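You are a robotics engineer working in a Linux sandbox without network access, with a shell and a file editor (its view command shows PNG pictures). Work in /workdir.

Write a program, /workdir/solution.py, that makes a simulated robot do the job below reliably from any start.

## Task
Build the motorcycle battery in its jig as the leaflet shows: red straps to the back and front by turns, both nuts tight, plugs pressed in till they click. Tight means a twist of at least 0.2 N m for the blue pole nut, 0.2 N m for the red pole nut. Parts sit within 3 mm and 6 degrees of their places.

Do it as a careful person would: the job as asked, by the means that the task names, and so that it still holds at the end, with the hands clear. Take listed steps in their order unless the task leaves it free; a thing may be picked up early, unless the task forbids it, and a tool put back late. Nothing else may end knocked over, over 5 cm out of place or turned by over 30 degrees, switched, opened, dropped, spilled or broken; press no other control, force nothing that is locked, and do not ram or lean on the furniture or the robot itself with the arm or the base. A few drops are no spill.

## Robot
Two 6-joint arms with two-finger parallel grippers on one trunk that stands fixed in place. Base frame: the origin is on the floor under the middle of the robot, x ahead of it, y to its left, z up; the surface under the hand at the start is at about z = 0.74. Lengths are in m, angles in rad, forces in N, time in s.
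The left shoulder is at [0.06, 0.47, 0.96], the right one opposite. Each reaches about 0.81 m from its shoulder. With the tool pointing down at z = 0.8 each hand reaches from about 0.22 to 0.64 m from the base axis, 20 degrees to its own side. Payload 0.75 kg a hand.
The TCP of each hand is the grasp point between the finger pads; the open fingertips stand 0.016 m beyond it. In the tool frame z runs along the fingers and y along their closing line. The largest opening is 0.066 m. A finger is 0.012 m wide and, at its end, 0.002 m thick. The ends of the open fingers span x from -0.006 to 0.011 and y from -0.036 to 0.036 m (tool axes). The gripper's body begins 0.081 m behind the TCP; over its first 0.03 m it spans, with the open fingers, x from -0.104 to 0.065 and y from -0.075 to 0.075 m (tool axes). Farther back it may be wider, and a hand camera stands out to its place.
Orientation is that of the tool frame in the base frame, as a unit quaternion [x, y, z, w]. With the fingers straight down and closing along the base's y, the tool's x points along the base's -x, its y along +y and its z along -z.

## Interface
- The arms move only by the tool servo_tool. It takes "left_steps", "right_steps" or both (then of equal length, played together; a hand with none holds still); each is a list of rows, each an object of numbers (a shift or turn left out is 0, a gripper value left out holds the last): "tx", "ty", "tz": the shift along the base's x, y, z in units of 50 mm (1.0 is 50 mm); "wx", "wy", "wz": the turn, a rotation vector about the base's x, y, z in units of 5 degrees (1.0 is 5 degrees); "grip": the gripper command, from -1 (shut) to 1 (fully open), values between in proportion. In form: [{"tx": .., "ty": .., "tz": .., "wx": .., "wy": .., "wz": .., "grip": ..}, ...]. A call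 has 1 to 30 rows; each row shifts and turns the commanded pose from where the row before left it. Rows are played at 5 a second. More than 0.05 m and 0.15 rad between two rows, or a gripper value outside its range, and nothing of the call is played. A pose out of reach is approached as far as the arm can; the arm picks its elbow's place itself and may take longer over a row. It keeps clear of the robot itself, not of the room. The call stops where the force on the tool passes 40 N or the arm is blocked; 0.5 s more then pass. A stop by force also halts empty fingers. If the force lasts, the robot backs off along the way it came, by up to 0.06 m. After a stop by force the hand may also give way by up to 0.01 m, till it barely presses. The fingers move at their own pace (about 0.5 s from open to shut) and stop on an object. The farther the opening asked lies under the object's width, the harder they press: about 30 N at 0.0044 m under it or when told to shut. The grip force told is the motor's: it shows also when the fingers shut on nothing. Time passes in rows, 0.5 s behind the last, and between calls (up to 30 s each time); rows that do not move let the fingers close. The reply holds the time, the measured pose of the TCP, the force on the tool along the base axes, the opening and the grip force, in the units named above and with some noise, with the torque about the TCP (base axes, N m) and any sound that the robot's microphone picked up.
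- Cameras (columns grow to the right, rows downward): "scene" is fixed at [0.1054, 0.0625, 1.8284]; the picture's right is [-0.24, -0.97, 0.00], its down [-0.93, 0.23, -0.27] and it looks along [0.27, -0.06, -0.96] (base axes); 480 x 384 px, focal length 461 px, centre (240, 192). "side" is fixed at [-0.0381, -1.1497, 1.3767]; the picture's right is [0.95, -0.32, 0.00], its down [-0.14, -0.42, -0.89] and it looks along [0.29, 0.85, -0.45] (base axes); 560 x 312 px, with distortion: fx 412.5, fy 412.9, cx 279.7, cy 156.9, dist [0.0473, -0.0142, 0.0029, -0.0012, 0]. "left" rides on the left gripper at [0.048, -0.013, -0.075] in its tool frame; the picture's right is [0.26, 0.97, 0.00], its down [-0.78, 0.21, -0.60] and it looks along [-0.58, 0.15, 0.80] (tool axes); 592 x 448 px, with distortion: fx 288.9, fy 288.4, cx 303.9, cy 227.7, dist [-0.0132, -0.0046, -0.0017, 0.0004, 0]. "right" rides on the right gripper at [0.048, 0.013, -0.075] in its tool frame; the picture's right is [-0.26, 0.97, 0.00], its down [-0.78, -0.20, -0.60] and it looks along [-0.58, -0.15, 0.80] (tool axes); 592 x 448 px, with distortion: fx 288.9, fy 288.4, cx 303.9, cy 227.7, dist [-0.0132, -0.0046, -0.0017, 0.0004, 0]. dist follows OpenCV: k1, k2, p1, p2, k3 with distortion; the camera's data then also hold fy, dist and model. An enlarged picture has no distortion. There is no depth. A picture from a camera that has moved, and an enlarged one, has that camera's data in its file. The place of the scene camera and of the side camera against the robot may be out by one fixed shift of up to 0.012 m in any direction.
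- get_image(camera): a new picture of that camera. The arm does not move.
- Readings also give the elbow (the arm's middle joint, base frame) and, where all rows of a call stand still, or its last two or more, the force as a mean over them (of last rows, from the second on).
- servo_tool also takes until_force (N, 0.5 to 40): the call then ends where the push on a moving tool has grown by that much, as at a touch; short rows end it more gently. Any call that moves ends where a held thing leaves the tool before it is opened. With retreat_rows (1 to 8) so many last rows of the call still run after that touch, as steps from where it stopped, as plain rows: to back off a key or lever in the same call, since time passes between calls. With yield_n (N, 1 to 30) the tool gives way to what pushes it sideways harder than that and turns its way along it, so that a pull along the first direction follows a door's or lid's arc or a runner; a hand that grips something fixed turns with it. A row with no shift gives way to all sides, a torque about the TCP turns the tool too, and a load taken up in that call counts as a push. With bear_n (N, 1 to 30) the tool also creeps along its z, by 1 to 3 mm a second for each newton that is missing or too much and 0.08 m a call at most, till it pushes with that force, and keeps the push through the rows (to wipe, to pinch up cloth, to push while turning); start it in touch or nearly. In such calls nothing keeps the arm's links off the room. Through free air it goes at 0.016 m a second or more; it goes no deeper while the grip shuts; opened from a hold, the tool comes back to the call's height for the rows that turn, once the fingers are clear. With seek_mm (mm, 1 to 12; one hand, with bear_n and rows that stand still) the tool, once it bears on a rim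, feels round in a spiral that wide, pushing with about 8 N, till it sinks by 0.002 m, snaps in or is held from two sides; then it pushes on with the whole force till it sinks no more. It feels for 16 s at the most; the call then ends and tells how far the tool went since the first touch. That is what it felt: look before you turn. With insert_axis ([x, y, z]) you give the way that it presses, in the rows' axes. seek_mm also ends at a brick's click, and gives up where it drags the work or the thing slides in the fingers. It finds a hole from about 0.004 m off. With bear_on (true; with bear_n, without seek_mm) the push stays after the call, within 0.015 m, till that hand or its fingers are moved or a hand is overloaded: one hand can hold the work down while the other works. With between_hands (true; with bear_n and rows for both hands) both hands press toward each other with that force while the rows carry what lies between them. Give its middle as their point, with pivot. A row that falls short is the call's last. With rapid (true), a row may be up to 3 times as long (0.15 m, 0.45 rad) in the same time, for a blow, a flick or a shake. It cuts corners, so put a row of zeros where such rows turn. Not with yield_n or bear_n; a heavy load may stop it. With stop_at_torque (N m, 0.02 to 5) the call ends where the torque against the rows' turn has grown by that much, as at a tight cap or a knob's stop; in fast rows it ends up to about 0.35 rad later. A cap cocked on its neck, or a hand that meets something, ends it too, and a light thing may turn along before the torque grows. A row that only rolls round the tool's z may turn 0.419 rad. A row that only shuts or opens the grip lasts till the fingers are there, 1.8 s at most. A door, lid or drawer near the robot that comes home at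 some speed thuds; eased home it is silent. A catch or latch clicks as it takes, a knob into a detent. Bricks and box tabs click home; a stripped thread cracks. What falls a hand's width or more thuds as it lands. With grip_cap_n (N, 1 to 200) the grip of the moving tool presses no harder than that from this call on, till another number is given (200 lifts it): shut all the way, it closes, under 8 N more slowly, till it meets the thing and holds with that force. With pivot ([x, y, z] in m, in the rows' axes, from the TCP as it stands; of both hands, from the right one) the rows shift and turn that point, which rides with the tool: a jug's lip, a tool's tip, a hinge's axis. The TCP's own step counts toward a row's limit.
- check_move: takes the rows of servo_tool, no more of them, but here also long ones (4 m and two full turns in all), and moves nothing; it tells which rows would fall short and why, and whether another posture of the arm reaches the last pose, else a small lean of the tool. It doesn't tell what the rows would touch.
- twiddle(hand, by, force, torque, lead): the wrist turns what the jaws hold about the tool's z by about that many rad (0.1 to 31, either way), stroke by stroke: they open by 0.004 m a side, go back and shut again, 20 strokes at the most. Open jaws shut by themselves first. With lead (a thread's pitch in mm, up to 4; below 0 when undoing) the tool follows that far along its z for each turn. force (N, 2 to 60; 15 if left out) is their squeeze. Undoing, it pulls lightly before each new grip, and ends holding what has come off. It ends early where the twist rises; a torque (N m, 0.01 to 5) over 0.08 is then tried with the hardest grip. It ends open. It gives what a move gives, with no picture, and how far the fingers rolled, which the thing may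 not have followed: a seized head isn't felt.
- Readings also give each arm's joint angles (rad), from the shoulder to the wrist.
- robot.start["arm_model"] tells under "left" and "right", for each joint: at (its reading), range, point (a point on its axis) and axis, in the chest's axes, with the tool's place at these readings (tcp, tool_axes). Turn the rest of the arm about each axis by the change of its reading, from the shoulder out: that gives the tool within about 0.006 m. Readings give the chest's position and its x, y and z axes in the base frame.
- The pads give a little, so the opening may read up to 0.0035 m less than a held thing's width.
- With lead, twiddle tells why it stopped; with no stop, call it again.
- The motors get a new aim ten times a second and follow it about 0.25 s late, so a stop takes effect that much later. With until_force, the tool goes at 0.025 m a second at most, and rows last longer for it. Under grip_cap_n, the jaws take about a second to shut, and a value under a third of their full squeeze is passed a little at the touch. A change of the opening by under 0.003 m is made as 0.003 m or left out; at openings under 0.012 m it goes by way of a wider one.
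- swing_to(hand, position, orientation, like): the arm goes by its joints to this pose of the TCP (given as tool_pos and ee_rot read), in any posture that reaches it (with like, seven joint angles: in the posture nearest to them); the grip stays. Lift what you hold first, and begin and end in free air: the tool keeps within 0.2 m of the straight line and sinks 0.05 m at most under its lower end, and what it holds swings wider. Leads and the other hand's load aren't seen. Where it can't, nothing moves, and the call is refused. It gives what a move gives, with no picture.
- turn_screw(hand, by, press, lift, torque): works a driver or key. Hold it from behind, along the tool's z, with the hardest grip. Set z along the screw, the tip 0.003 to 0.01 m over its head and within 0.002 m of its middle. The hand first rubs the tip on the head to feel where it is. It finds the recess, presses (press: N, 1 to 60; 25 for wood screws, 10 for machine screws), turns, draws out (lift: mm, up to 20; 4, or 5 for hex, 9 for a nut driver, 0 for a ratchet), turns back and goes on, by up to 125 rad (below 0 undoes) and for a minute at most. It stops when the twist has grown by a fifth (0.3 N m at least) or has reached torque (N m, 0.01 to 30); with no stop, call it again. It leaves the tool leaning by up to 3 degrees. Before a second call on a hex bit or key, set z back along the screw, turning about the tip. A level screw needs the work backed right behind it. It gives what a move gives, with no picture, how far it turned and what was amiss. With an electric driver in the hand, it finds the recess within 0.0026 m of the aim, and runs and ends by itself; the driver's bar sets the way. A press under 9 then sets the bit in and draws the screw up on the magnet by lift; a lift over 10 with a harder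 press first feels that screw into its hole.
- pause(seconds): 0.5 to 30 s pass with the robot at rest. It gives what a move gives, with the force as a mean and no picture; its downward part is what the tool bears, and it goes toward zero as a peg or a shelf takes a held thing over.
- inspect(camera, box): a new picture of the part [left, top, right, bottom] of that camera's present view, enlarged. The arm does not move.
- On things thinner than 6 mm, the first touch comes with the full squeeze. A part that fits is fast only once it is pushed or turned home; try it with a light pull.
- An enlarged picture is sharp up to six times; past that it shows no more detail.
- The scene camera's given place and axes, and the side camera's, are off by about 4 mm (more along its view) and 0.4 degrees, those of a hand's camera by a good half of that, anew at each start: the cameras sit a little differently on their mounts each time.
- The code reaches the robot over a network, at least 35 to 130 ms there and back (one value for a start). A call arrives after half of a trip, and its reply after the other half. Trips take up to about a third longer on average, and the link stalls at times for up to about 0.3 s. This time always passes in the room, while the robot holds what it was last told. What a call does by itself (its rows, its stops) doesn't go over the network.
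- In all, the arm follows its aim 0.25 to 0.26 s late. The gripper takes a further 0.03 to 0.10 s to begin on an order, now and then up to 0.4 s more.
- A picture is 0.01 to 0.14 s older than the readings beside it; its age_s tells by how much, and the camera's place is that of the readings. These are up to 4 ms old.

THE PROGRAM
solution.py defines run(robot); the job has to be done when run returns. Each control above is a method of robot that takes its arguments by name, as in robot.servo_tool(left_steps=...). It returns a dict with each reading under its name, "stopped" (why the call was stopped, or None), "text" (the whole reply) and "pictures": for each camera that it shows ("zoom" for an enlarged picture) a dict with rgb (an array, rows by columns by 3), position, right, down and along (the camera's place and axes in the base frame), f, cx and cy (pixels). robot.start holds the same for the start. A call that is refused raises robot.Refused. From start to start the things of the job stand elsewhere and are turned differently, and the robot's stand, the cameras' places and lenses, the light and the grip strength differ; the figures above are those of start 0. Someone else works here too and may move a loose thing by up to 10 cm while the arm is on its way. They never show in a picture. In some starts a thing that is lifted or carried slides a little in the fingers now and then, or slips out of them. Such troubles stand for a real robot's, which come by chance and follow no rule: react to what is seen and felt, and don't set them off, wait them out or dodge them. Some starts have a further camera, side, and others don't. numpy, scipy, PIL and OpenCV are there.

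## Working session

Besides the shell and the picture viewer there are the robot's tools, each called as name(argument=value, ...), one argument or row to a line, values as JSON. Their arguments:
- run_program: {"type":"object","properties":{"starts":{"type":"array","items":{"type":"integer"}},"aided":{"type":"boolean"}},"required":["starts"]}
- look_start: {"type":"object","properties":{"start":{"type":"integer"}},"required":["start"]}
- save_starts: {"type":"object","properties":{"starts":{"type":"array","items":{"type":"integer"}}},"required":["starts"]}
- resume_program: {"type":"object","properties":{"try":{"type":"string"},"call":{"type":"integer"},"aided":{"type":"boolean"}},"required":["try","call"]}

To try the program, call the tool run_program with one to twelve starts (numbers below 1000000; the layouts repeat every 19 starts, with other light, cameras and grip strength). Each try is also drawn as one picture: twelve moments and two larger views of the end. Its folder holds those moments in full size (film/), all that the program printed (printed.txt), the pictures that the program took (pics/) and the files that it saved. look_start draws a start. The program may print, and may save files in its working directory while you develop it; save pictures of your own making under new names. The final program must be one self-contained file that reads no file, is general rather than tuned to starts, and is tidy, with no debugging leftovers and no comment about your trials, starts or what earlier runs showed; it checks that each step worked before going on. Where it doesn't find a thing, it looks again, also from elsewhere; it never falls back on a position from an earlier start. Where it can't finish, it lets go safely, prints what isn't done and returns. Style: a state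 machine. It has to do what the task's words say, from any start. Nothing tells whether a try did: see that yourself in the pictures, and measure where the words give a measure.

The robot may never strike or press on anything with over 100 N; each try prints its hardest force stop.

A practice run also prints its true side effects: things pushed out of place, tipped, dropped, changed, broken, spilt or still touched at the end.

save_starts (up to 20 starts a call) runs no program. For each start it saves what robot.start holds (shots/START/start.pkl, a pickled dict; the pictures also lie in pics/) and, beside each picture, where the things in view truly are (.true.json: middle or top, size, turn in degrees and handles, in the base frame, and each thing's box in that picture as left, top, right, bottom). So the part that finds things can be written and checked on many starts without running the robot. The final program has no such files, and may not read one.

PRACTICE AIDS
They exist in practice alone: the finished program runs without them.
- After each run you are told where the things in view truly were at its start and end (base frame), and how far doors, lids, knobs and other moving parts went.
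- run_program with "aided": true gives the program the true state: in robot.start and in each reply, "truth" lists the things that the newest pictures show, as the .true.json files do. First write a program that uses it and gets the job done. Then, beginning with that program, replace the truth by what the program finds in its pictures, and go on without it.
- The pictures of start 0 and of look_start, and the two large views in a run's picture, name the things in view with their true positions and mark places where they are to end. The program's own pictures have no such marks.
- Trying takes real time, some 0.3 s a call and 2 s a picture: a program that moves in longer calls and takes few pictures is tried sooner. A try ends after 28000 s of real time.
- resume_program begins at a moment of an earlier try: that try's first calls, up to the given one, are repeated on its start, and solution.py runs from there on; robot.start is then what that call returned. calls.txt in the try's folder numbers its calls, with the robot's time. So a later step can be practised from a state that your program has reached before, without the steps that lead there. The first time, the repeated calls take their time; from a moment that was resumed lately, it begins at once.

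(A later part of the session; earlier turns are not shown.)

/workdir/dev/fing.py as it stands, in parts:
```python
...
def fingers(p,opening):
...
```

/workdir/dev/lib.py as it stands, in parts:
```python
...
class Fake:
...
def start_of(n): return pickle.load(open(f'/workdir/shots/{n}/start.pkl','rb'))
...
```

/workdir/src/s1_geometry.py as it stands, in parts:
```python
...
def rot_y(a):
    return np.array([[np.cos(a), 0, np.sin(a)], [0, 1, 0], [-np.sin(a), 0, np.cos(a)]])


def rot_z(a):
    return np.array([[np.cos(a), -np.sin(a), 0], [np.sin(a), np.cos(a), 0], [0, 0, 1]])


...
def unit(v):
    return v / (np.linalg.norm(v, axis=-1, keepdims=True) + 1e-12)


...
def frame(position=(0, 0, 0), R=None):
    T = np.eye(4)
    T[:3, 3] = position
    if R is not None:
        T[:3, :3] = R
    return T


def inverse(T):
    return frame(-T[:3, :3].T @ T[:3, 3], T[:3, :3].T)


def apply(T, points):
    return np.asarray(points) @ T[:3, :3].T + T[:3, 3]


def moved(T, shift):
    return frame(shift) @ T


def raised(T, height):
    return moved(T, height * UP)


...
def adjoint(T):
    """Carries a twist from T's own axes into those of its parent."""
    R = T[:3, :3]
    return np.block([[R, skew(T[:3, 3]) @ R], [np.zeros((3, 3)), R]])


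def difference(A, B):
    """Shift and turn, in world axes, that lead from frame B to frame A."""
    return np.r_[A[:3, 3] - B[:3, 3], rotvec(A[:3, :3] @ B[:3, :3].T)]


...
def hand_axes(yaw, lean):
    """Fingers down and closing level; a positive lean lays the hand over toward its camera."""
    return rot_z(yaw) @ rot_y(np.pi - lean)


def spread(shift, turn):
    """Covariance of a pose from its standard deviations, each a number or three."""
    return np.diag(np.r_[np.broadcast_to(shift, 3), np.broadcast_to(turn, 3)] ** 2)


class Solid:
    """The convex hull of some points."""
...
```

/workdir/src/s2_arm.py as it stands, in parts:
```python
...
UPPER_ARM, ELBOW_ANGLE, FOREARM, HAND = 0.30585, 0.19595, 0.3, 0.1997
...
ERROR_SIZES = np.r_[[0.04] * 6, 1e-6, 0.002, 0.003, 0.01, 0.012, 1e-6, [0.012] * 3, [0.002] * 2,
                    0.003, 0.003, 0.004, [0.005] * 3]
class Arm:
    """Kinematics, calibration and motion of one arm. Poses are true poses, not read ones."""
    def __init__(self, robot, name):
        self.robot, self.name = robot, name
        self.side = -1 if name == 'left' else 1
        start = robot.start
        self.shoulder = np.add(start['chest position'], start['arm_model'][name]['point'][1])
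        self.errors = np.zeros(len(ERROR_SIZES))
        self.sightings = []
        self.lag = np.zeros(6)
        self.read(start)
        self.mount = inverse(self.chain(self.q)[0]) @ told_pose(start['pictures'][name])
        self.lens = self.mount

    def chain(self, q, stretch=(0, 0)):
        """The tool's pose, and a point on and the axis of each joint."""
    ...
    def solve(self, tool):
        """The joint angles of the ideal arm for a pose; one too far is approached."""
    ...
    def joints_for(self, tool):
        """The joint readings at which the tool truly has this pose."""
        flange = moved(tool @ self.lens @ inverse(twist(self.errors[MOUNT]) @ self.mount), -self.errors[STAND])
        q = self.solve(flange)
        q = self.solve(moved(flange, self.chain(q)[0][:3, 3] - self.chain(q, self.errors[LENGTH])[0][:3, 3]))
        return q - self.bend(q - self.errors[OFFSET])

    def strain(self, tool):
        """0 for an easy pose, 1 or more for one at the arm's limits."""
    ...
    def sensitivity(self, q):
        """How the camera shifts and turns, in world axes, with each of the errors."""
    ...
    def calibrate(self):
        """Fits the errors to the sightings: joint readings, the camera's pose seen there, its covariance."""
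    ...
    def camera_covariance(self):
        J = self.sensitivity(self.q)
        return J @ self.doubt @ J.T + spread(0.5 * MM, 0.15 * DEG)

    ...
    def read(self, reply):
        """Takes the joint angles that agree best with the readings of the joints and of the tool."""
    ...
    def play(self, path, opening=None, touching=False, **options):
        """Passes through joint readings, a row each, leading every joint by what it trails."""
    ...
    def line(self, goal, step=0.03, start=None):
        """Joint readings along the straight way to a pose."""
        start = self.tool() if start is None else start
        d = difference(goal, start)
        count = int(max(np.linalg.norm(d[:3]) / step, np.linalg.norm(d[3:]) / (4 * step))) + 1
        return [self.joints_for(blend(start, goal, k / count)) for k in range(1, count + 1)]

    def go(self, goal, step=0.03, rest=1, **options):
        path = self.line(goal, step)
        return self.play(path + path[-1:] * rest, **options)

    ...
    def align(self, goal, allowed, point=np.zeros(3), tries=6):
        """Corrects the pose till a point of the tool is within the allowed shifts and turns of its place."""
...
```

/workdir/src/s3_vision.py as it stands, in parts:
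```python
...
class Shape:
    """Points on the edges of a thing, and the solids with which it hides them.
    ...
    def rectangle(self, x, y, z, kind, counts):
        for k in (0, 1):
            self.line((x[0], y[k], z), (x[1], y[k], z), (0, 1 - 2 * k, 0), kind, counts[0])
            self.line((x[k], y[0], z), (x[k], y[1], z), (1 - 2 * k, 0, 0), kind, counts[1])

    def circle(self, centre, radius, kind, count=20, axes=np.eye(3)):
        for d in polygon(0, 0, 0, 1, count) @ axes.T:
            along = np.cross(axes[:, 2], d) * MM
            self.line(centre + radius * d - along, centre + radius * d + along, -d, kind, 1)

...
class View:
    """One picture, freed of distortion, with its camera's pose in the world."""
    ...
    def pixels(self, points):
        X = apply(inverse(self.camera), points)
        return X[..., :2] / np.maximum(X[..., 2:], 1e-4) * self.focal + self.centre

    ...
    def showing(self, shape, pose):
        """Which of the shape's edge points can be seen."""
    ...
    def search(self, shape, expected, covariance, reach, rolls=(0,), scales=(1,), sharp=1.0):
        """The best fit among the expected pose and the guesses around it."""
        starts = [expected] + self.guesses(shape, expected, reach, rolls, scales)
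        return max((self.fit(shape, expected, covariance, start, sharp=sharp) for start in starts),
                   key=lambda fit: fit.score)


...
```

View /workdir/pics/m1.png

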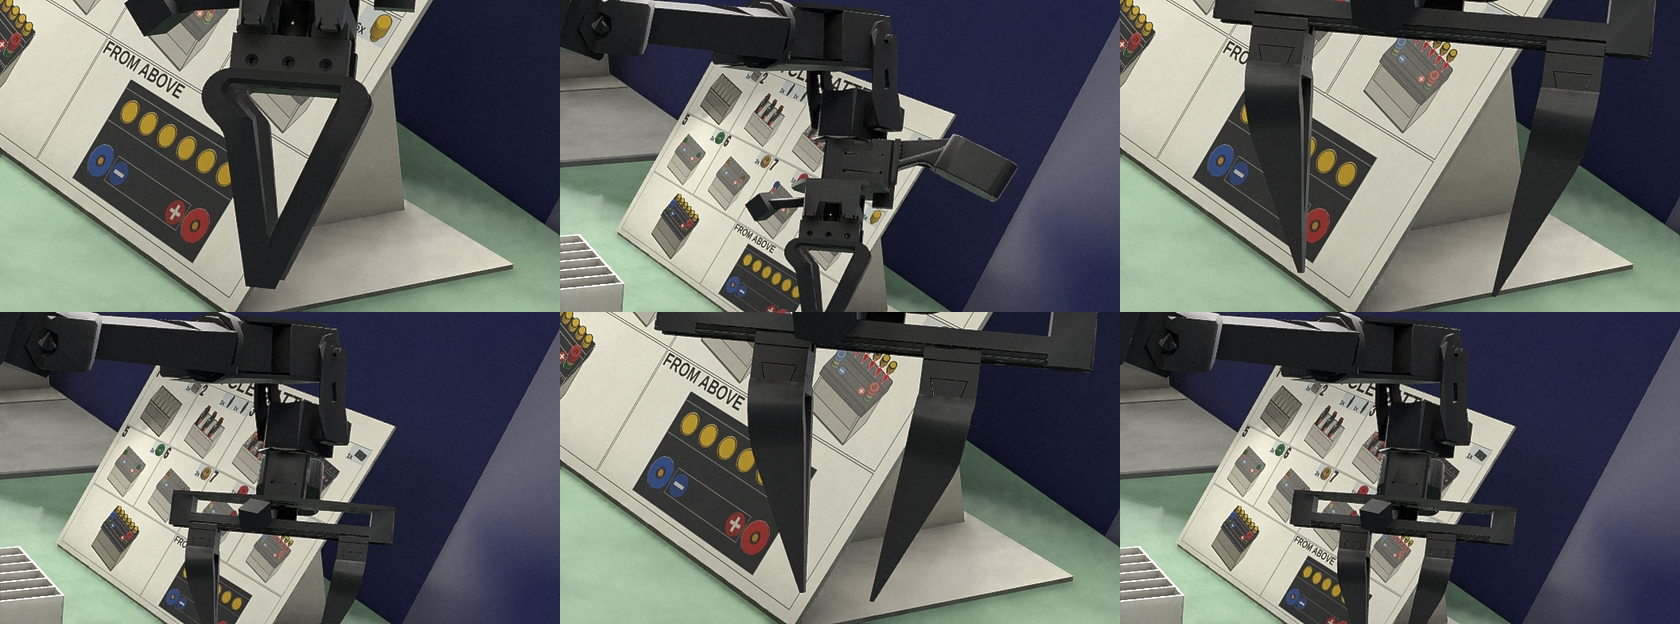

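```bash
cd /workdir/src; cat > s4_models.py <<'E'

# ---------------------------------------------------------------- what things look like

FINGERTIP = np.array([3.3, 0, 15.6]) * MM       # middle of the fingers' ends, in the tool's axes

# The case stands on the table with its front toward -x and the minus end toward +y.
CASE_X, CASE_Y, RIM, CASE_FLOOR = 36.75 * MM, 70.25 * MM, 105.5 * MM, 6.5 * MM
CELL_Y = (2.5 - np.arange(6)) * 23 * MM


def finger_solids(opening):
    sections = ((15.6, -1.6, 8.3, 0, 1.6), (-32, -19, 20, 4, 24), (-50, -27, 27, 5, 26), (-80, -18, 18, 8, 26))
    return [Solid([(x * MM, side * (opening / 2 + y * MM), z * MM)
                   for z, x0, x1, y0, y1 in sections for x in (x0, x1) for y in (y0, y1)])
            for side in (-1, 1)]


def hand_shape(opening):
    """The outline of the fingertips as the hand's own camera sees it."""
    shape = Shape()
    for side in (-1, 1):
        back, front, outer, back_up, outer_up = (
            (x * MM, side * (opening / 2 + y * MM), z * MM) for x, y, z in
            ((-1.6, 0, 15.6), (8.3, 0, 15.6), (8.3, 1.6, 15.6), (-11.6, 2.7, -13), (11.3, 9.9, -1.1)))
        shape.line(back, front, (0, side, -1), DARK, 10)
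        shape.line(back, back_up, (0, side, 0), DARK, 16)
        shape.line(outer, outer_up, (-1, 0, 0), DARK, 12)
    return shape


def hand_shadow(opening):
    shape = Shape()
    for solid in finger_solids(opening):
        shape.add(solid)
    return shape


def case_shape():
    shape = Shape()
    shape.rectangle((-CASE_X, CASE_X), (-CASE_Y, CASE_Y), RIM, BRIGHT, (24, 46))
    for y in CELL_Y:
        shape.rectangle((-34.25 * MM, 34.25 * MM), (y - 10.25 * MM, y + 10.25 * MM), RIM, DARK, (14, 4))
    for x, y in itertools.product((-CASE_X, CASE_X), (-CASE_Y, CASE_Y)):
        shape.line((x, y, 0.03), (x, y, RIM), (-x, -y, 0), ANY, 20)
    shape.rectangle((-59.5 * MM, 59.5 * MM), (-99.5 * MM, 99.5 * MM), 4 * MM, BRIGHT, (30, 50))
    for y, kind in ((53.5 * MM, BLUE), (-53.5 * MM, RED)):
        shape.circle(np.array([-CASE_X, y, 78.3 * MM]), 9.5 * MM, kind, 16, rot_y(np.pi / 2))
    shape.add(box((-CASE_X, -CASE_Y, 0), (CASE_X, CASE_Y, RIM)))
    for end in (-1, 1):
        shape.add(box((-0.024, end * CASE_Y, 0), (0.024, end * (CASE_Y + 0.013), 0.024)))
        for y in (-0.043, 0.043):
            shape.add(box((end * CASE_X, y - 0.011, 0), (end * (CASE_X + 0.013), y + 0.011, 0.024)))
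    return shape

E
cat > s5_look.py <<'E'

# ---------------------------------------------------------------- looking with a hand's camera

def look(arm, points=None):
    """A picture from the hand, enlarged to these points if any are given."""
    whole = View(arm.robot.start['pictures'][arm.name], arm.camera())
    if points is not None:
        u = np.clip(whole.pixels(points), 0, whole.size)
        half = whole.size / 2 * max(1 / 5, ((np.ptp(u, axis=0) + 24) / whole.size).max())
    if points is None or half[0] > 0.4 * whole.size[0]:
        picture = arm.robot.get_image(camera=arm.name)['pictures'][arm.name]
    else:
        middle = np.clip((u.min(0) + u.max(0)) / 2, half, whole.size - half)
        corners = [int(round(v)) for v in (*(middle - half), *(middle + half))]
        picture = arm.robot.inspect(camera=arm.name, box=corners)['pictures']['zoom']
    view = View(picture, arm.camera())
    view.blockers.append((hand_shadow(arm.opening), arm.tool(), 1.2 * MM))
    return view


def seen_from(arm, pose):
    """Covariance, in a thing's own axes, of where it shows given the doubt about the camera."""
    carry = adjoint(inverse(pose) @ frame(arm.camera()[:3, 3]))
    return carry @ arm.camera_covariance() @ carry.T


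def find_fingers(arm):
    """Measures how the camera sits on the hand from the fingertips in its picture."""
    shape, tool = hand_shape(arm.opening), arm.camera() @ inverse(arm.mount)
    view = look(arm, apply(tool, shape.rows[:, :3] * 1.1))
    view.blockers = []
    carry = adjoint(frame(arm.mount[:3, 3]))
    fit = view.search(shape, tool, carry @ spread(2.5 * MM, 0.25 * DEG) @ carry.T, 30)
    return fit.score, inverse(fit.pose) @ view.camera


def sight_case(arm, case, shape):
    """Looks at the case and adds what that tells about the arm to its calibration."""
    rough = len(arm.sightings) < 2
    view = look(arm, None if rough else apply(case, shape.rows[:, :3]))
    covariance = seen_from(arm, case)
    if rough:
        fit = view.search(shape, case, covariance, 80, np.arange(-6, 7, 3) * DEG, (0.93, 1, 1.07))
    else:
        fit = view.search(shape, case, covariance, 25)
    if fit.score < 0.4:
        return False
    camera = case @ inverse(fit.pose) @ view.camera
    carry = adjoint(moved(case, -camera[:3, 3]))
    arm.sightings.append((arm.q, camera, carry @ np.linalg.inv(fit.information + np.eye(6)) @ carry.T))
    arm.calibrate()
    return True


def viewing_pose(arm, target, eye, turn):
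    """The tool's pose with its camera at the eye and the target clear of the fingers."""
    ray = unit(target - eye)
    sight = unit(np.array([-0.27, -0.1 * arm.side, 1]))
    level = rot_z(turn)[:, 1]
    R = Rotation.align_vectors([ray, level], [sight, (0, 1, 0)], weights=(1000, 1))[0].as_matrix()
    return frame(eye - R @ arm.lens[:3, 3], R)


def calibration_poses(arm, case):
    """Yields, one after the other, the views of the case that tell most about the arm."""
    random = np.random.default_rng(0)
    target = case[:3, 3] + 0.07 * UP
    poses = []
    for _ in range(1500):
        eye = np.array([random.uniform(0.18, case[0, 3] + 0.08), -arm.side * random.uniform(-0.15, 0.42),
                        random.uniform(0.97, 1.12)])
        tool = viewing_pose(arm, target, eye, random.uniform(-1.7, 1.7))
        away = eye - target
        if (np.linalg.norm(away) < 0.48 and away[2] > 0.5 * np.linalg.norm(away) and tool[2, 3] > 0.965
                and tool[0, 3] > 0.2 and tool[2, 1] ** 2 < 0.4 and arm.strain(tool) < 0.7):
            poses.append(tool)
    senses = np.array([arm.sensitivity(arm.joints_for(tool)) for tool in poses])
    distances = np.array([np.linalg.norm(tool[:3, 3] - target) for tool in poses])
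    while poses:
        gain = np.linalg.slogdet(senses @ arm.doubt @ senses.transpose(0, 2, 1) + spread(0.6 * MM, 0.15 * DEG))[1]
        effort = [np.abs(difference(tool, arm.tool())[3:]).max() for tool in poses]
        best = np.argmax(gain - 0.4 * np.array(effort) - distances * (20 if len(arm.sightings) < 2 else 3))
        senses, distances = np.delete(senses, best, 0), np.delete(distances, best)
        yield poses.pop(best)

E
python3 - <<'E'
import re
p='/workdir/src/s2_arm.py'; s=open(p).read()
s=s.replace("        self.sightings = []\n","        self.doubt = np.diag(ERROR_SIZES ** 2)\n        self.sightings = []\n")
s=s.replace('''    def go(self, goal''','''    def sweep(self, start, goal):
        """Joint readings for a long way: the wrist goes straight and the hand turns evenly."""
        q0, q1 = self.joints_for(start), self.joints_for(goal)
        A, B = self.chain(q0)[0], self.chain(q1)[0]
        count = int(max(np.linalg.norm(B[:3, 3] - A[:3, 3]) / 0.036, abs(q1[5] - q0[5]) / 0.25,
                        np.linalg.norm(difference(B, A)[3:]) / 0.125)) + 2
        path = []
        for t in np.arange(1, count + 1) / count:
            axis = unit((1 - t) * A[:3, 2] + t * B[:3, 2])
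            wrist = (1 - t) * (A[:3, 3] - HAND * A[:3, 2]) + t * (B[:3, 3] - HAND * B[:3, 2])
            wrist[2] = (1 - t) * A[2, 3] + t * B[2, 3] - HAND * axis[2]
            wrist = self.shoulder + (wrist - self.shoulder) * min(1, 0.6 / np.linalg.norm(wrist - self.shoulder))
            q = self.solve(frame(wrist + HAND * axis, np.c_[np.eye(3)[:, :2], axis]))
            path.append(np.r_[q[:5], (1 - t) * q0[5] + t * q1[5]])
        return path

    def go(self, goal''')
open(p,'w').write(s)
E
cd /workdir/dev; cat > wrap.py <<'E'

# ---- dev only
import pickle, time
np.set_printoptions(precision=4, suppress=True, linewidth=200)
REC=[]; NPIC=[0]
def draw(view,shape,pose,im=None,colour=(255,0,255)):
    im=np.uint8(view.image*255) if im is None else im
    rows=shape.rows[view.showing(shape,pose)]
    for p in view.pixels(apply(pose,rows[:,:3])): cv2.circle(im,tuple(np.int32(np.round(p*16))),12,colour,-1,cv2.LINE_AA,4)
    return im
def keep(tag,view,arm=None,**k):
    REC.append(dict(tag=tag,rgb=np.uint8(view.image*255+.5),focal=view.focal,centre=view.centre,camera=view.camera,tool=None if arm is None else arm.tool(),opening=None if arm is None else arm.opening,hand=None if arm is None else arm.name,**k))
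def dump(**k): pickle.dump(dict(rec=REC,**k),open('data.pkl','wb'))
def truth(robot,cam='scene'):
    return robot.get_image(camera=cam).get('truth')
def setup(robot,case,views=8,names=('left','right')):
    arms={h:Arm(robot,h) for h in('left','right')}; shape=case_shape()
    park=lambda a:a.play(a.sweep(a.tool(),frame((0.25,-0.42*a.side,1.03),hand_axes(0,0))))
    for a in arms.values(): park(a)
    for h in names:
        a=arms[h]; found=[]
        for k,tool in zip(range(views),calibration_poses(a,case)):
            path=a.sweep(a.tool(),tool); a.play(path+path[-1:]*2)
            ok=sight_case(a,case,shape)
            if not ok: print(h,k,'no case')
            if k<3: found.append(find_fingers(a))
        a.lens=max(found,key=lambda f:f[0])[1]
        print(h,'fingers',[(round(f[0],2),np.round(f[1][:3,3]*1000,1)) for f in found])
        M=np.array([difference(c,a.camera(q)) for q,c,_ in a.sightings])
        print(h,'rms',np.round(M.std(0)*1000,2),'err',np.round(a.errors*1000,1))
        park(a)
    return arms
E
cat > build.sh <<'E'
#!/bin/bash
cd /workdir; cat src/s[0-9]*.py > solution.py; for f in "$@"; do cat dev/$f >> solution.py; done; python3 -m py_compile solution.py && wc -l solution.py
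E
chmod +x build.sh
cat > x1.py <<'E'
def run(robot):
    T=robot.start['truth']; g=[t for t in T if t['name']=='minus end group'][0]['centre']
    case=frame((g[0]+.02,g[1]-.282,TABLE)); t0=time.time()
    arms=setup(robot,case); print('time',time.time()-t0,time.process_time())
    for h,a in arms.items():
        for x,y in((0.28,0.0),(0.27,0.2),(0.25,0.38)):
            goal=frame((x,-a.side*y,TABLE+0.0156),hand_axes(0,0))
            if min(np.hypot(t['centre'][0]-x,t['centre'][1]+a.side*y) for t in T)<0.035: continue
            a.play(a.sweep(a.tool(),raised(goal,0.2)),opening=0.0); a.go(raised(goal,0.012)); zs=[]
            ok=a.align(raised(goal,0.012),np.array([.0005,.0005,.0015,.01,.01,.01]))
            print(h,ok,np.round(difference(a.tool(),raised(goal,.012))*1000,1))
            for d in(0.008,0.004,0.0,-0.004,-0.008,-0.012):
                a.play(a.line(raised(goal,d),0.004)*2,touching=True); zs.append((round((a.tool()[2,3]-goal[2,3])*1000,1),a.force[2]))
            print('  ',zs); a.go(raised(goal,0.2))
        a.play(a.sweep(a.tool(),frame((0.25,-0.42*a.side,1.03),hand_axes(0,0))))
    dump(arms={h:(a.sightings,a.errors,a.lens,a.mount) for h,a in arms.items()})
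E
./build.sh wrap.py x1.py; cat > t.py <<'E'
from lib import *
for n in (0,8,15,4):
    S=start_of(n)
    for h in('left','right'):
        a=Arm(Fake(S),h); XY={0:(.41,.02),8:(.56,.12),15:(.41,-.08),4:(.46,.17)}; t=time.time()
        g=calibration_poses(a,frame((*XY[n],TABLE)))
        tool=next(g); print(n,h,len(g.gi_frame.f_locals['poses']),tool[:3,3],a.joints_for(tool),round(time.time()-t,2),np.abs(difference(a.tool(a.joints_for(tool)),tool)).max())
E
python3 t.py
```

```text
773 solution.py
0 left 478 [0.4217 0.0573 0.9723] [0.731  0.6486 0.9316 0.3368 1.4806 0.8877] 0.74 2.223669346351196e-16
0 right 430 [ 0.4219 -0.0357  0.9713] [0.75   0.749  0.7603 0.3635 1.5601 0.0689] 0.68 9.407064044240853e-16
8 left 408 [0.4985 0.1328 0.9731] [ 0.671   0.524   1.128  -0.0461  1.2242  0.5233] 0.65 3.296536603693912e-16
8 right 199 [0.459  0.0343 0.966 ] [ 0.9124  0.6822  0.9612 -0.0438  0.9239  0.2082] 0.42 6.512344225384542e-16
15 left 364 [ 0.3311 -0.0749  0.9651] [ 1.2138  0.7686  0.7612 -0.3334  1.3349  1.7569] 0.61 2.220446049250313e-16
15 right 506 [ 0.4203 -0.0913  0.9651] [0.7398 0.6772 0.8789 0.1859 1.6504 0.2961] 0.77 8.217222775630997e-16
4 left 465 [0.4532 0.1437 0.9718] [ 0.7027  0.6151  0.9541 -0.0259  1.627   1.138 ] 0.73 4.128953703338464e-16
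4 right 228 [0.4253 0.077  0.9767] [0.8966 0.7565 0.8181 0.3395 1.0061 1.3659] 0.45 1.180067095764367e-15
```

```bash
cd /workdir; ls; ls src dev; wc -l src/* dev/*; cat dev/build.sh; cat src/s1_geometry.py
```

```text
__pycache__
dev
mont.py
pics
runs
shots
solution.py
src
start0
dev:
ba1.py
base.py
build.sh
cal1.pkl
cal1.py
cal2.pkl
cal2.py
cal3.py
e1.py
e2.py
e3.py
e4.py
e5.py
e6.py
e7.py
fing.py
fr.py
lib.py
refine.py
t.py
vis0.py
wrap.py
x1.py

src:
s1_geometry.py
s2_arm.py
s3_vision.py
s4_models.py
s5_look.py
     144 src/s1_geometry.py
     221 src/s2_arm.py
     221 src/s3_vision.py
      54 src/s4_models.py
      85 src/s5_look.py
      56 dev/ba1.py
      66 dev/base.py
       2 dev/build.sh
   16454 dev/cal1.pkl
      16 dev/cal1.py
   16457 dev/cal2.pkl
       9 dev/cal2.py
      33 dev/cal3.py
      24 dev/e1.py
      48 dev/e2.py
      17 dev/e3.py
      16 dev/e4.py
      18 dev/e5.py
      11 dev/e6.py
      21 dev/e7.py
      24 dev/fing.py
      15 dev/fr.py
      39 dev/lib.py
      22 dev/refine.py
       7 dev/t.py
     156 dev/vis0.py
      32 dev/wrap.py
      16 dev/x1.py
   34284 total
#!/bin/bash
cd /workdir; cat src/s[0-9]*.py > solution.py; for f in "$@"; do cat dev/$f >> solution.py; done; python3 -m py_compile solution.py && wc -l solution.py
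import itertools
from collections import namedtuple

import cv2
import numpy as np
from scipy.ndimage import gaussian_filter1d
from scipy.spatial import ConvexHull
from scipy.spatial.transform import Rotation

MM = 0.001
DEG = np.pi / 180
UP = np.array([0.0, 0.0, 1.0])
TABLE = 0.74


# ---------------------------------------------------------------- geometry

def rot_y(a):
    return np.array([[np.cos(a), 0, np.sin(a)], [0, 1, 0], [-np.sin(a), 0, np.cos(a)]])


def rot_z(a):
    return np.array([[np.cos(a), -np.sin(a), 0], [np.sin(a), np.cos(a), 0], [0, 0, 1]])


def rot(vector):
    return cv2.Rodrigues(np.array(vector, float))[0]


def rotvec(R):
    return Rotation.from_matrix(R).as_rotvec()


def unit(v):
    return v / (np.linalg.norm(v, axis=-1, keepdims=True) + 1e-12)


def skew(v):
    return np.array([[0, -v[2], v[1]], [v[2], 0, -v[0]], [-v[1], v[0], 0]])


def wrap(angle):
    return (angle + np.pi) % (2 * np.pi) - np.pi


def frame(position=(0, 0, 0), R=None):
    T = np.eye(4)
    T[:3, 3] = position
    if R is not None:
        T[:3, :3] = R
    return T


def inverse(T):
    return frame(-T[:3, :3].T @ T[:3, 3], T[:3, :3].T)


def apply(T, points):
    return np.asarray(points) @ T[:3, :3].T + T[:3, 3]


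def moved(T, shift):
    return frame(shift) @ T


def raised(T, height):
    return moved(T, height * UP)


def twist(x):
    return frame(x[:3], rot(x[3:]))


def untwist(T):
    return np.r_[T[:3, 3], rotvec(T[:3, :3])]


def adjoint(T):
    """Carries a twist from T's own axes into those of its parent."""
    R = T[:3, :3]
    return np.block([[R, skew(T[:3, 3]) @ R], [np.zeros((3, 3)), R]])


def difference(A, B):
    """Shift and turn, in world axes, that lead from frame B to frame A."""
    return np.r_[A[:3, 3] - B[:3, 3], rotvec(A[:3, :3] @ B[:3, :3].T)]


def blend(A, B, t):
    d = difference(B, A) * t
    return frame(A[:3, 3] + d[:3], rot(d[3:]) @ A[:3, :3])


def yaw_of(T):
    return np.arctan2(T[1, 0] - T[0, 1], T[0, 0] + T[1, 1])


def tilt_of(T):
    return np.arccos(np.clip(T[2, 2], -1, 1))


def hand_axes(yaw, lean):
    """Fingers down and closing level; a positive lean lays the hand over toward its camera."""
    return rot_z(yaw) @ rot_y(np.pi - lean)


def spread(shift, turn):
    """Covariance of a pose from its standard deviations, each a number or three."""
    return np.diag(np.r_[np.broadcast_to(shift, 3), np.broadcast_to(turn, 3)] ** 2)


class Solid:
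    """The convex hull of some points."""

    def __init__(self, points):
        self.points = np.array(points, float).reshape(-1, 3)
        planes = ConvexHull(self.points).equations
        self.planes = planes[np.unique(np.round(planes, 5), axis=0, return_index=True)[1]]

    def distance(self, points):
        return (points @ self.planes[:, :3].T + self.planes[:, 3]).max(-1)

    def hides(self, points, eye, margin=0.0):
        a = points @ self.planes[:, :3].T + self.planes[:, 3] - margin
        b = self.planes[:, :3] @ eye + self.planes[:, 3] - margin
        with np.errstate(divide='ignore', invalid='ignore'):
            t = a / (a - b)
        enter = np.where(a > 0, np.where(b > 0, 2, t), 0).max(1)
        leave = np.where((b > 0) & (a <= 0), t, 1).min(1)
        return enter < leave


def box(low, high):
    return Solid(list(itertools.product(*zip(low, high))))


def polygon(x, y, z, radius, corners=24):
    a = np.arange(corners) * 2 * np.pi / corners
    return np.c_[x + radius * np.cos(a), y + radius * np.sin(a), np.full(corners, z)]


def column(x, y, radius, bottom, top):
    return Solid([polygon(x, y, z, radius, 12) for z in (bottom, top)])
```

```bash
cd /workdir; cat src/s2_arm.py
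```

```text
# ---------------------------------------------------------------- one arm

UPPER_ARM, ELBOW_ANGLE, FOREARM, HAND = 0.30585, 0.19595, 0.3, 0.1997
MAX_OPENING = 0.066
FRICTION = np.array([3.2, 12.0, 6.5, 2.6, 3.0, 2.4]) * 1e-3     # rad by which each joint trails
DROOP = np.array([0, 2.6, 2.0, 10.0, 8.0, 0]) * 1e-3            # rad by which it sinks for each N m

# What the readings leave out: joint offsets, sag, stand, link lengths and camera mount.
OFFSET, SAG, STAND, LENGTH, MOUNT = np.s_[0:6], np.s_[6:12], np.s_[12:15], np.s_[15:17], np.s_[17:23]
ERROR_SIZES = np.r_[[0.04] * 6, 1e-6, 0.002, 0.003, 0.01, 0.012, 1e-6, [0.012] * 3, [0.002] * 2,
                    0.003, 0.003, 0.004, [0.005] * 3]


class Arm:
    """Kinematics, calibration and motion of one arm. Poses are true poses, not read ones."""

    def __init__(self, robot, name):
        self.robot, self.name = robot, name
        self.side = -1 if name == 'left' else 1
        start = robot.start
        self.shoulder = np.add(start['chest position'], start['arm_model'][name]['point'][1])
        self.errors = np.zeros(len(ERROR_SIZES))
        self.doubt = np.diag(ERROR_SIZES ** 2)
        self.sightings = []
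        self.lag = np.zeros(6)
        self.read(start)
        self.mount = inverse(self.chain(self.q)[0]) @ told_pose(start['pictures'][name])
        self.lens = self.mount

    def chain(self, q, stretch=(0, 0)):
        """The tool's pose, and a point on and the axis of each joint."""
        waist = rot_z(self.side * q[0])
        elbow = self.shoulder + waist @ rot_y(q[1] + ELBOW_ANGLE)[:, 2] * (UPPER_ARM + stretch[0])
        forearm = waist @ rot_y(q[1] + q[2])
        wrist = elbow + forearm[:, 2] * (FOREARM + stretch[1])
        fork = forearm @ rot_z(self.side * q[3])
        R = fork @ rot_y(q[4]) @ rot_z(self.side * q[5])
        points = np.array([self.shoulder, self.shoulder, elbow, wrist, wrist, wrist])
        axes = np.array([self.side * UP, waist[:, 1], waist[:, 1],
                         self.side * forearm[:, 2], fork[:, 1], self.side * R[:, 2]])
        return frame(wrist + R[:, 2] * HAND, R), points, axes

    def jacobian(self, q, point):
        _, points, axes = self.chain(q)
        return np.c_[np.cross(axes, point - points), axes].T

    def weight_torques(self, q):
        tool, points, axes = self.chain(q)
        centres = np.array([0.3 * points[1] + 0.7 * points[2], 0.4 * points[2] + 0.6 * points[3],
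                            apply(tool, (-0.012, 0, -0.12))])
        borne = np.array([[8, 7, 7.4]] * 2 + [[0, 7, 7.4]] + [[0, 0, 7.4]] * 3)
        levers = borne @ centres - borne.sum(1)[:, None] * points
        return levers[:, 0] * axes[:, 1] - levers[:, 1] * axes[:, 0]

    def solve(self, tool):
        """The joint angles of the ideal arm for a pose; one too far is approached."""
        wrist = tool[:3, 3] - tool[:3, 2] * HAND - self.shoulder
        d = min(np.linalg.norm(wrist), UPPER_ARM + FOREARM - 1e-4)
        heading = np.arctan2(wrist[1], wrist[0])
        fall = np.arctan2(np.hypot(*wrist[:2]), wrist[2])
        upper = fall - np.arccos((UPPER_ARM ** 2 + d * d - FOREARM ** 2) / (2 * UPPER_ARM * d))
        lower = fall + np.arccos((FOREARM ** 2 + d * d - UPPER_ARM ** 2) / (2 * FOREARM * d))
        M = (rot_z(heading) @ rot_y(lower)).T @ tool[:3, :3]
        return np.array([self.side * heading, upper - ELBOW_ANGLE, lower - upper + ELBOW_ANGLE,
                         self.side * np.arctan2(M[1, 2], M[0, 2]), np.arccos(np.clip(M[2, 2], -1, 1)),
                         self.side * np.arctan2(M[2, 1], -M[2, 0])])

    def bend(self, q):
        return self.errors[OFFSET] + self.errors[SAG] * self.weight_torques(q)

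    def camera(self, q=None):
        q = self.q if q is None else q
        flange = self.chain(q + self.bend(q), self.errors[LENGTH])[0]
        return moved(flange, self.errors[STAND]) @ twist(self.errors[MOUNT]) @ self.mount

    def tool(self, q=None):
        return self.camera(q) @ inverse(self.lens)

    def joints_for(self, tool):
        """The joint readings at which the tool truly has this pose."""
        flange = moved(tool @ self.lens @ inverse(twist(self.errors[MOUNT]) @ self.mount), -self.errors[STAND])
        q = self.solve(flange)
        q = self.solve(moved(flange, self.chain(q)[0][:3, 3] - self.chain(q, self.errors[LENGTH])[0][:3, 3]))
        return q - self.bend(q - self.errors[OFFSET])

    def strain(self, tool):
        """0 for an easy pose, 1 or more for one at the arm's limits."""
        wrist = tool[:3, 3] - tool[:3, 2] * HAND - self.shoulder
        if not 0.2 < np.linalg.norm(wrist) < 0.62:
            return 9.0
        q = self.joints_for(tool)
        stretch = np.linalg.norm(self.chain(q)[1][3] - self.shoulder)
        return max(0, (stretch - 0.55) / 0.048, (abs(q[3]) - 1.3) / 0.6, (0.55 - q[4]) / 0.3,
                   (q[4] - 2.0) / 0.13, (abs(q[5]) - 2.6) / 0.35, (q[2] - 2.6) / 0.3)

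    # Calibration

    def sensitivity(self, q):
        """How the camera shifts and turns, in world axes, with each of the errors."""
        flange, points, axes = self.chain(q + self.bend(q))
        eye = apply(flange, self.mount[:3, 3])
        joints = self.jacobian(q + self.bend(q), eye)
        shifts = np.c_[np.eye(3), unit(points[2] - points[1]), unit(points[3] - points[2])]
        return np.c_[joints, joints * self.weight_torques(q), np.r_[shifts, 0 * shifts],
                     adjoint(moved(flange, -eye))]

    def calibrate(self):
        """Fits the errors to the sightings: joint readings, the camera's pose seen there, its covariance."""
        for _ in range(3):
            information = np.diag(ERROR_SIZES ** -2.0)
            pull = -information @ self.errors
            for q, camera, covariance in self.sightings:
                miss = difference(camera, self.camera(q))
                weight = np.linalg.inv(covariance + spread(0.4 * MM, 0.1 * DEG))
                if len(self.sightings) > 4:
                    weight = weight / (1 + miss @ weight @ miss / 30)
                J = self.sensitivity(q)
                information += J.T @ weight @ J
                pull += J.T @ weight @ miss
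            self.errors += np.linalg.solve(information, pull)
        self.doubt = np.linalg.inv(information)

    def camera_covariance(self):
        J = self.sensitivity(self.q)
        return J @ self.doubt @ J.T + spread(0.5 * MM, 0.15 * DEG)

    # Motion

    def read(self, reply):
        """Takes the joint angles that agree best with the readings of the joints and of the tool."""
        self.reply = reply
        q = np.delete(np.array(reply[self.name + '_joint angles'], float), 2)
        tool = frame(reply[self.name + '_tool_pos'], Rotation.from_quat(reply[self.name + '_ee_rot']).as_matrix())
        trust = np.repeat([1 / 0.13, 1 / 0.9], 3)
        A = np.r_[self.jacobian(q, tool[:3, 3]) * trust[:, None], np.eye(6) / 0.6]
        self.q = q + np.linalg.lstsq(A, np.r_[difference(tool, self.chain(q)[0]) * trust, np.zeros(6)], rcond=None)[0]
        self.opening = reply[self.name + '_opening']
        self.force = np.array(reply[self.name + '_contact_force'])
        self.torque = np.array(reply[self.name + '_torque'])

    def command(self, q, lag):
        return self.chain(q + lag - DROOP * self.weight_torques(q))[0]

    def rows_between(self, A, B):
        step = difference(B, A)
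        count = int(max(np.linalg.norm(step[:3]) / 0.048, np.linalg.norm(step[3:]) / 0.145)) + 1
        values = np.r_[step[:3] / 0.05, step[3:] / (5 * DEG)] / count
        return [dict(zip(('tx', 'ty', 'tz', 'wx', 'wy', 'wz'), map(float, values))) for _ in range(count)]

    def play(self, path, opening=None, touching=False, **options):
        """Passes through joint readings, a row each, leading every joint by what it trails."""
        q, lag, way = self.q.copy(), self.lag.copy(), np.zeros(6)
        last = self.command(q, lag)
        rows = []
        for target in path:
            moving = np.abs(target - q) > 0.0008
            way = np.where(moving, np.sign(target - q), way)
            lag = np.where(way != 0, way * FRICTION, np.clip(lag, -FRICTION, FRICTION))
            q = np.where(moving, target, q)
            aim = self.command(q, lag)
            rows += self.rows_between(last, aim)
            last = aim
        if opening is not None:
            rows[0]['grip'] = float(np.clip(2 * opening / MAX_OPENING - 1, -1, 1))
        for k in range(0, len(rows), 30):
            self.read(self.robot.servo_tool(**{self.name + '_steps': rows[k:k + 30]}, **options))
            if self.reply['stopped']:
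                self.lag = np.zeros(6)
                return False
        self.lag = lag + q - self.q
        if not touching:
            self.lag = np.clip(self.lag, -FRICTION, FRICTION)
        return True

    def line(self, goal, step=0.03, start=None):
        """Joint readings along the straight way to a pose."""
        start = self.tool() if start is None else start
        d = difference(goal, start)
        count = int(max(np.linalg.norm(d[:3]) / step, np.linalg.norm(d[3:]) / (4 * step))) + 1
        return [self.joints_for(blend(start, goal, k / count)) for k in range(1, count + 1)]

    def sweep(self, start, goal):
        """Joint readings for a long way: the wrist goes straight and the hand turns evenly."""
        q0, q1 = self.joints_for(start), self.joints_for(goal)
        A, B = self.chain(q0)[0], self.chain(q1)[0]
        count = int(max(np.linalg.norm(B[:3, 3] - A[:3, 3]) / 0.036, abs(q1[5] - q0[5]) / 0.25,
                        np.linalg.norm(difference(B, A)[3:]) / 0.125)) + 2
        path = []
        for t in np.arange(1, count + 1) / count:
            axis = unit((1 - t) * A[:3, 2] + t * B[:3, 2])
            wrist = (1 - t) * (A[:3, 3] - HAND * A[:3, 2]) + t * (B[:3, 3] - HAND * B[:3, 2])
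            wrist[2] = (1 - t) * A[2, 3] + t * B[2, 3] - HAND * axis[2]
            wrist = self.shoulder + (wrist - self.shoulder) * min(1, 0.6 / np.linalg.norm(wrist - self.shoulder))
            q = self.solve(frame(wrist + HAND * axis, np.c_[np.eye(3)[:, :2], axis]))
            path.append(np.r_[q[:5], (1 - t) * q0[5] + t * q1[5]])
        return path

    def go(self, goal, step=0.03, rest=1, **options):
        path = self.line(goal, step)
        return self.play(path + path[-1:] * rest, **options)

    def grip(self, opening, **options):
        """Moves the fingers alone."""
        row = {'grip': float(np.clip(2 * opening / MAX_OPENING - 1, -1, 1))}
        before = self.q
        self.read(self.robot.servo_tool(**{self.name + '_steps': [row]}, **options))
        self.lag += before - self.q

    def align(self, goal, allowed, point=np.zeros(3), tries=6):
        """Corrects the pose till a point of the tool is within the allowed shifts and turns of its place."""
        for attempt in range(tries + 1):
            now = self.tool() @ frame(point)
            miss = difference(goal @ frame(point), now) / allowed
            if np.hypot(*miss[:2]) < 1 and np.abs(miss).max() < 1:
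                return True
            if attempt < tries:
                A = np.r_[self.jacobian(self.q, now[:3, 3]) / allowed[:, None], np.diag(0.15 / 0.003 * FRICTION / 0.004)]
                self.play([self.q + np.linalg.lstsq(A, np.r_[miss, np.zeros(6)], rcond=None)[0]] * 2)
        return False
```

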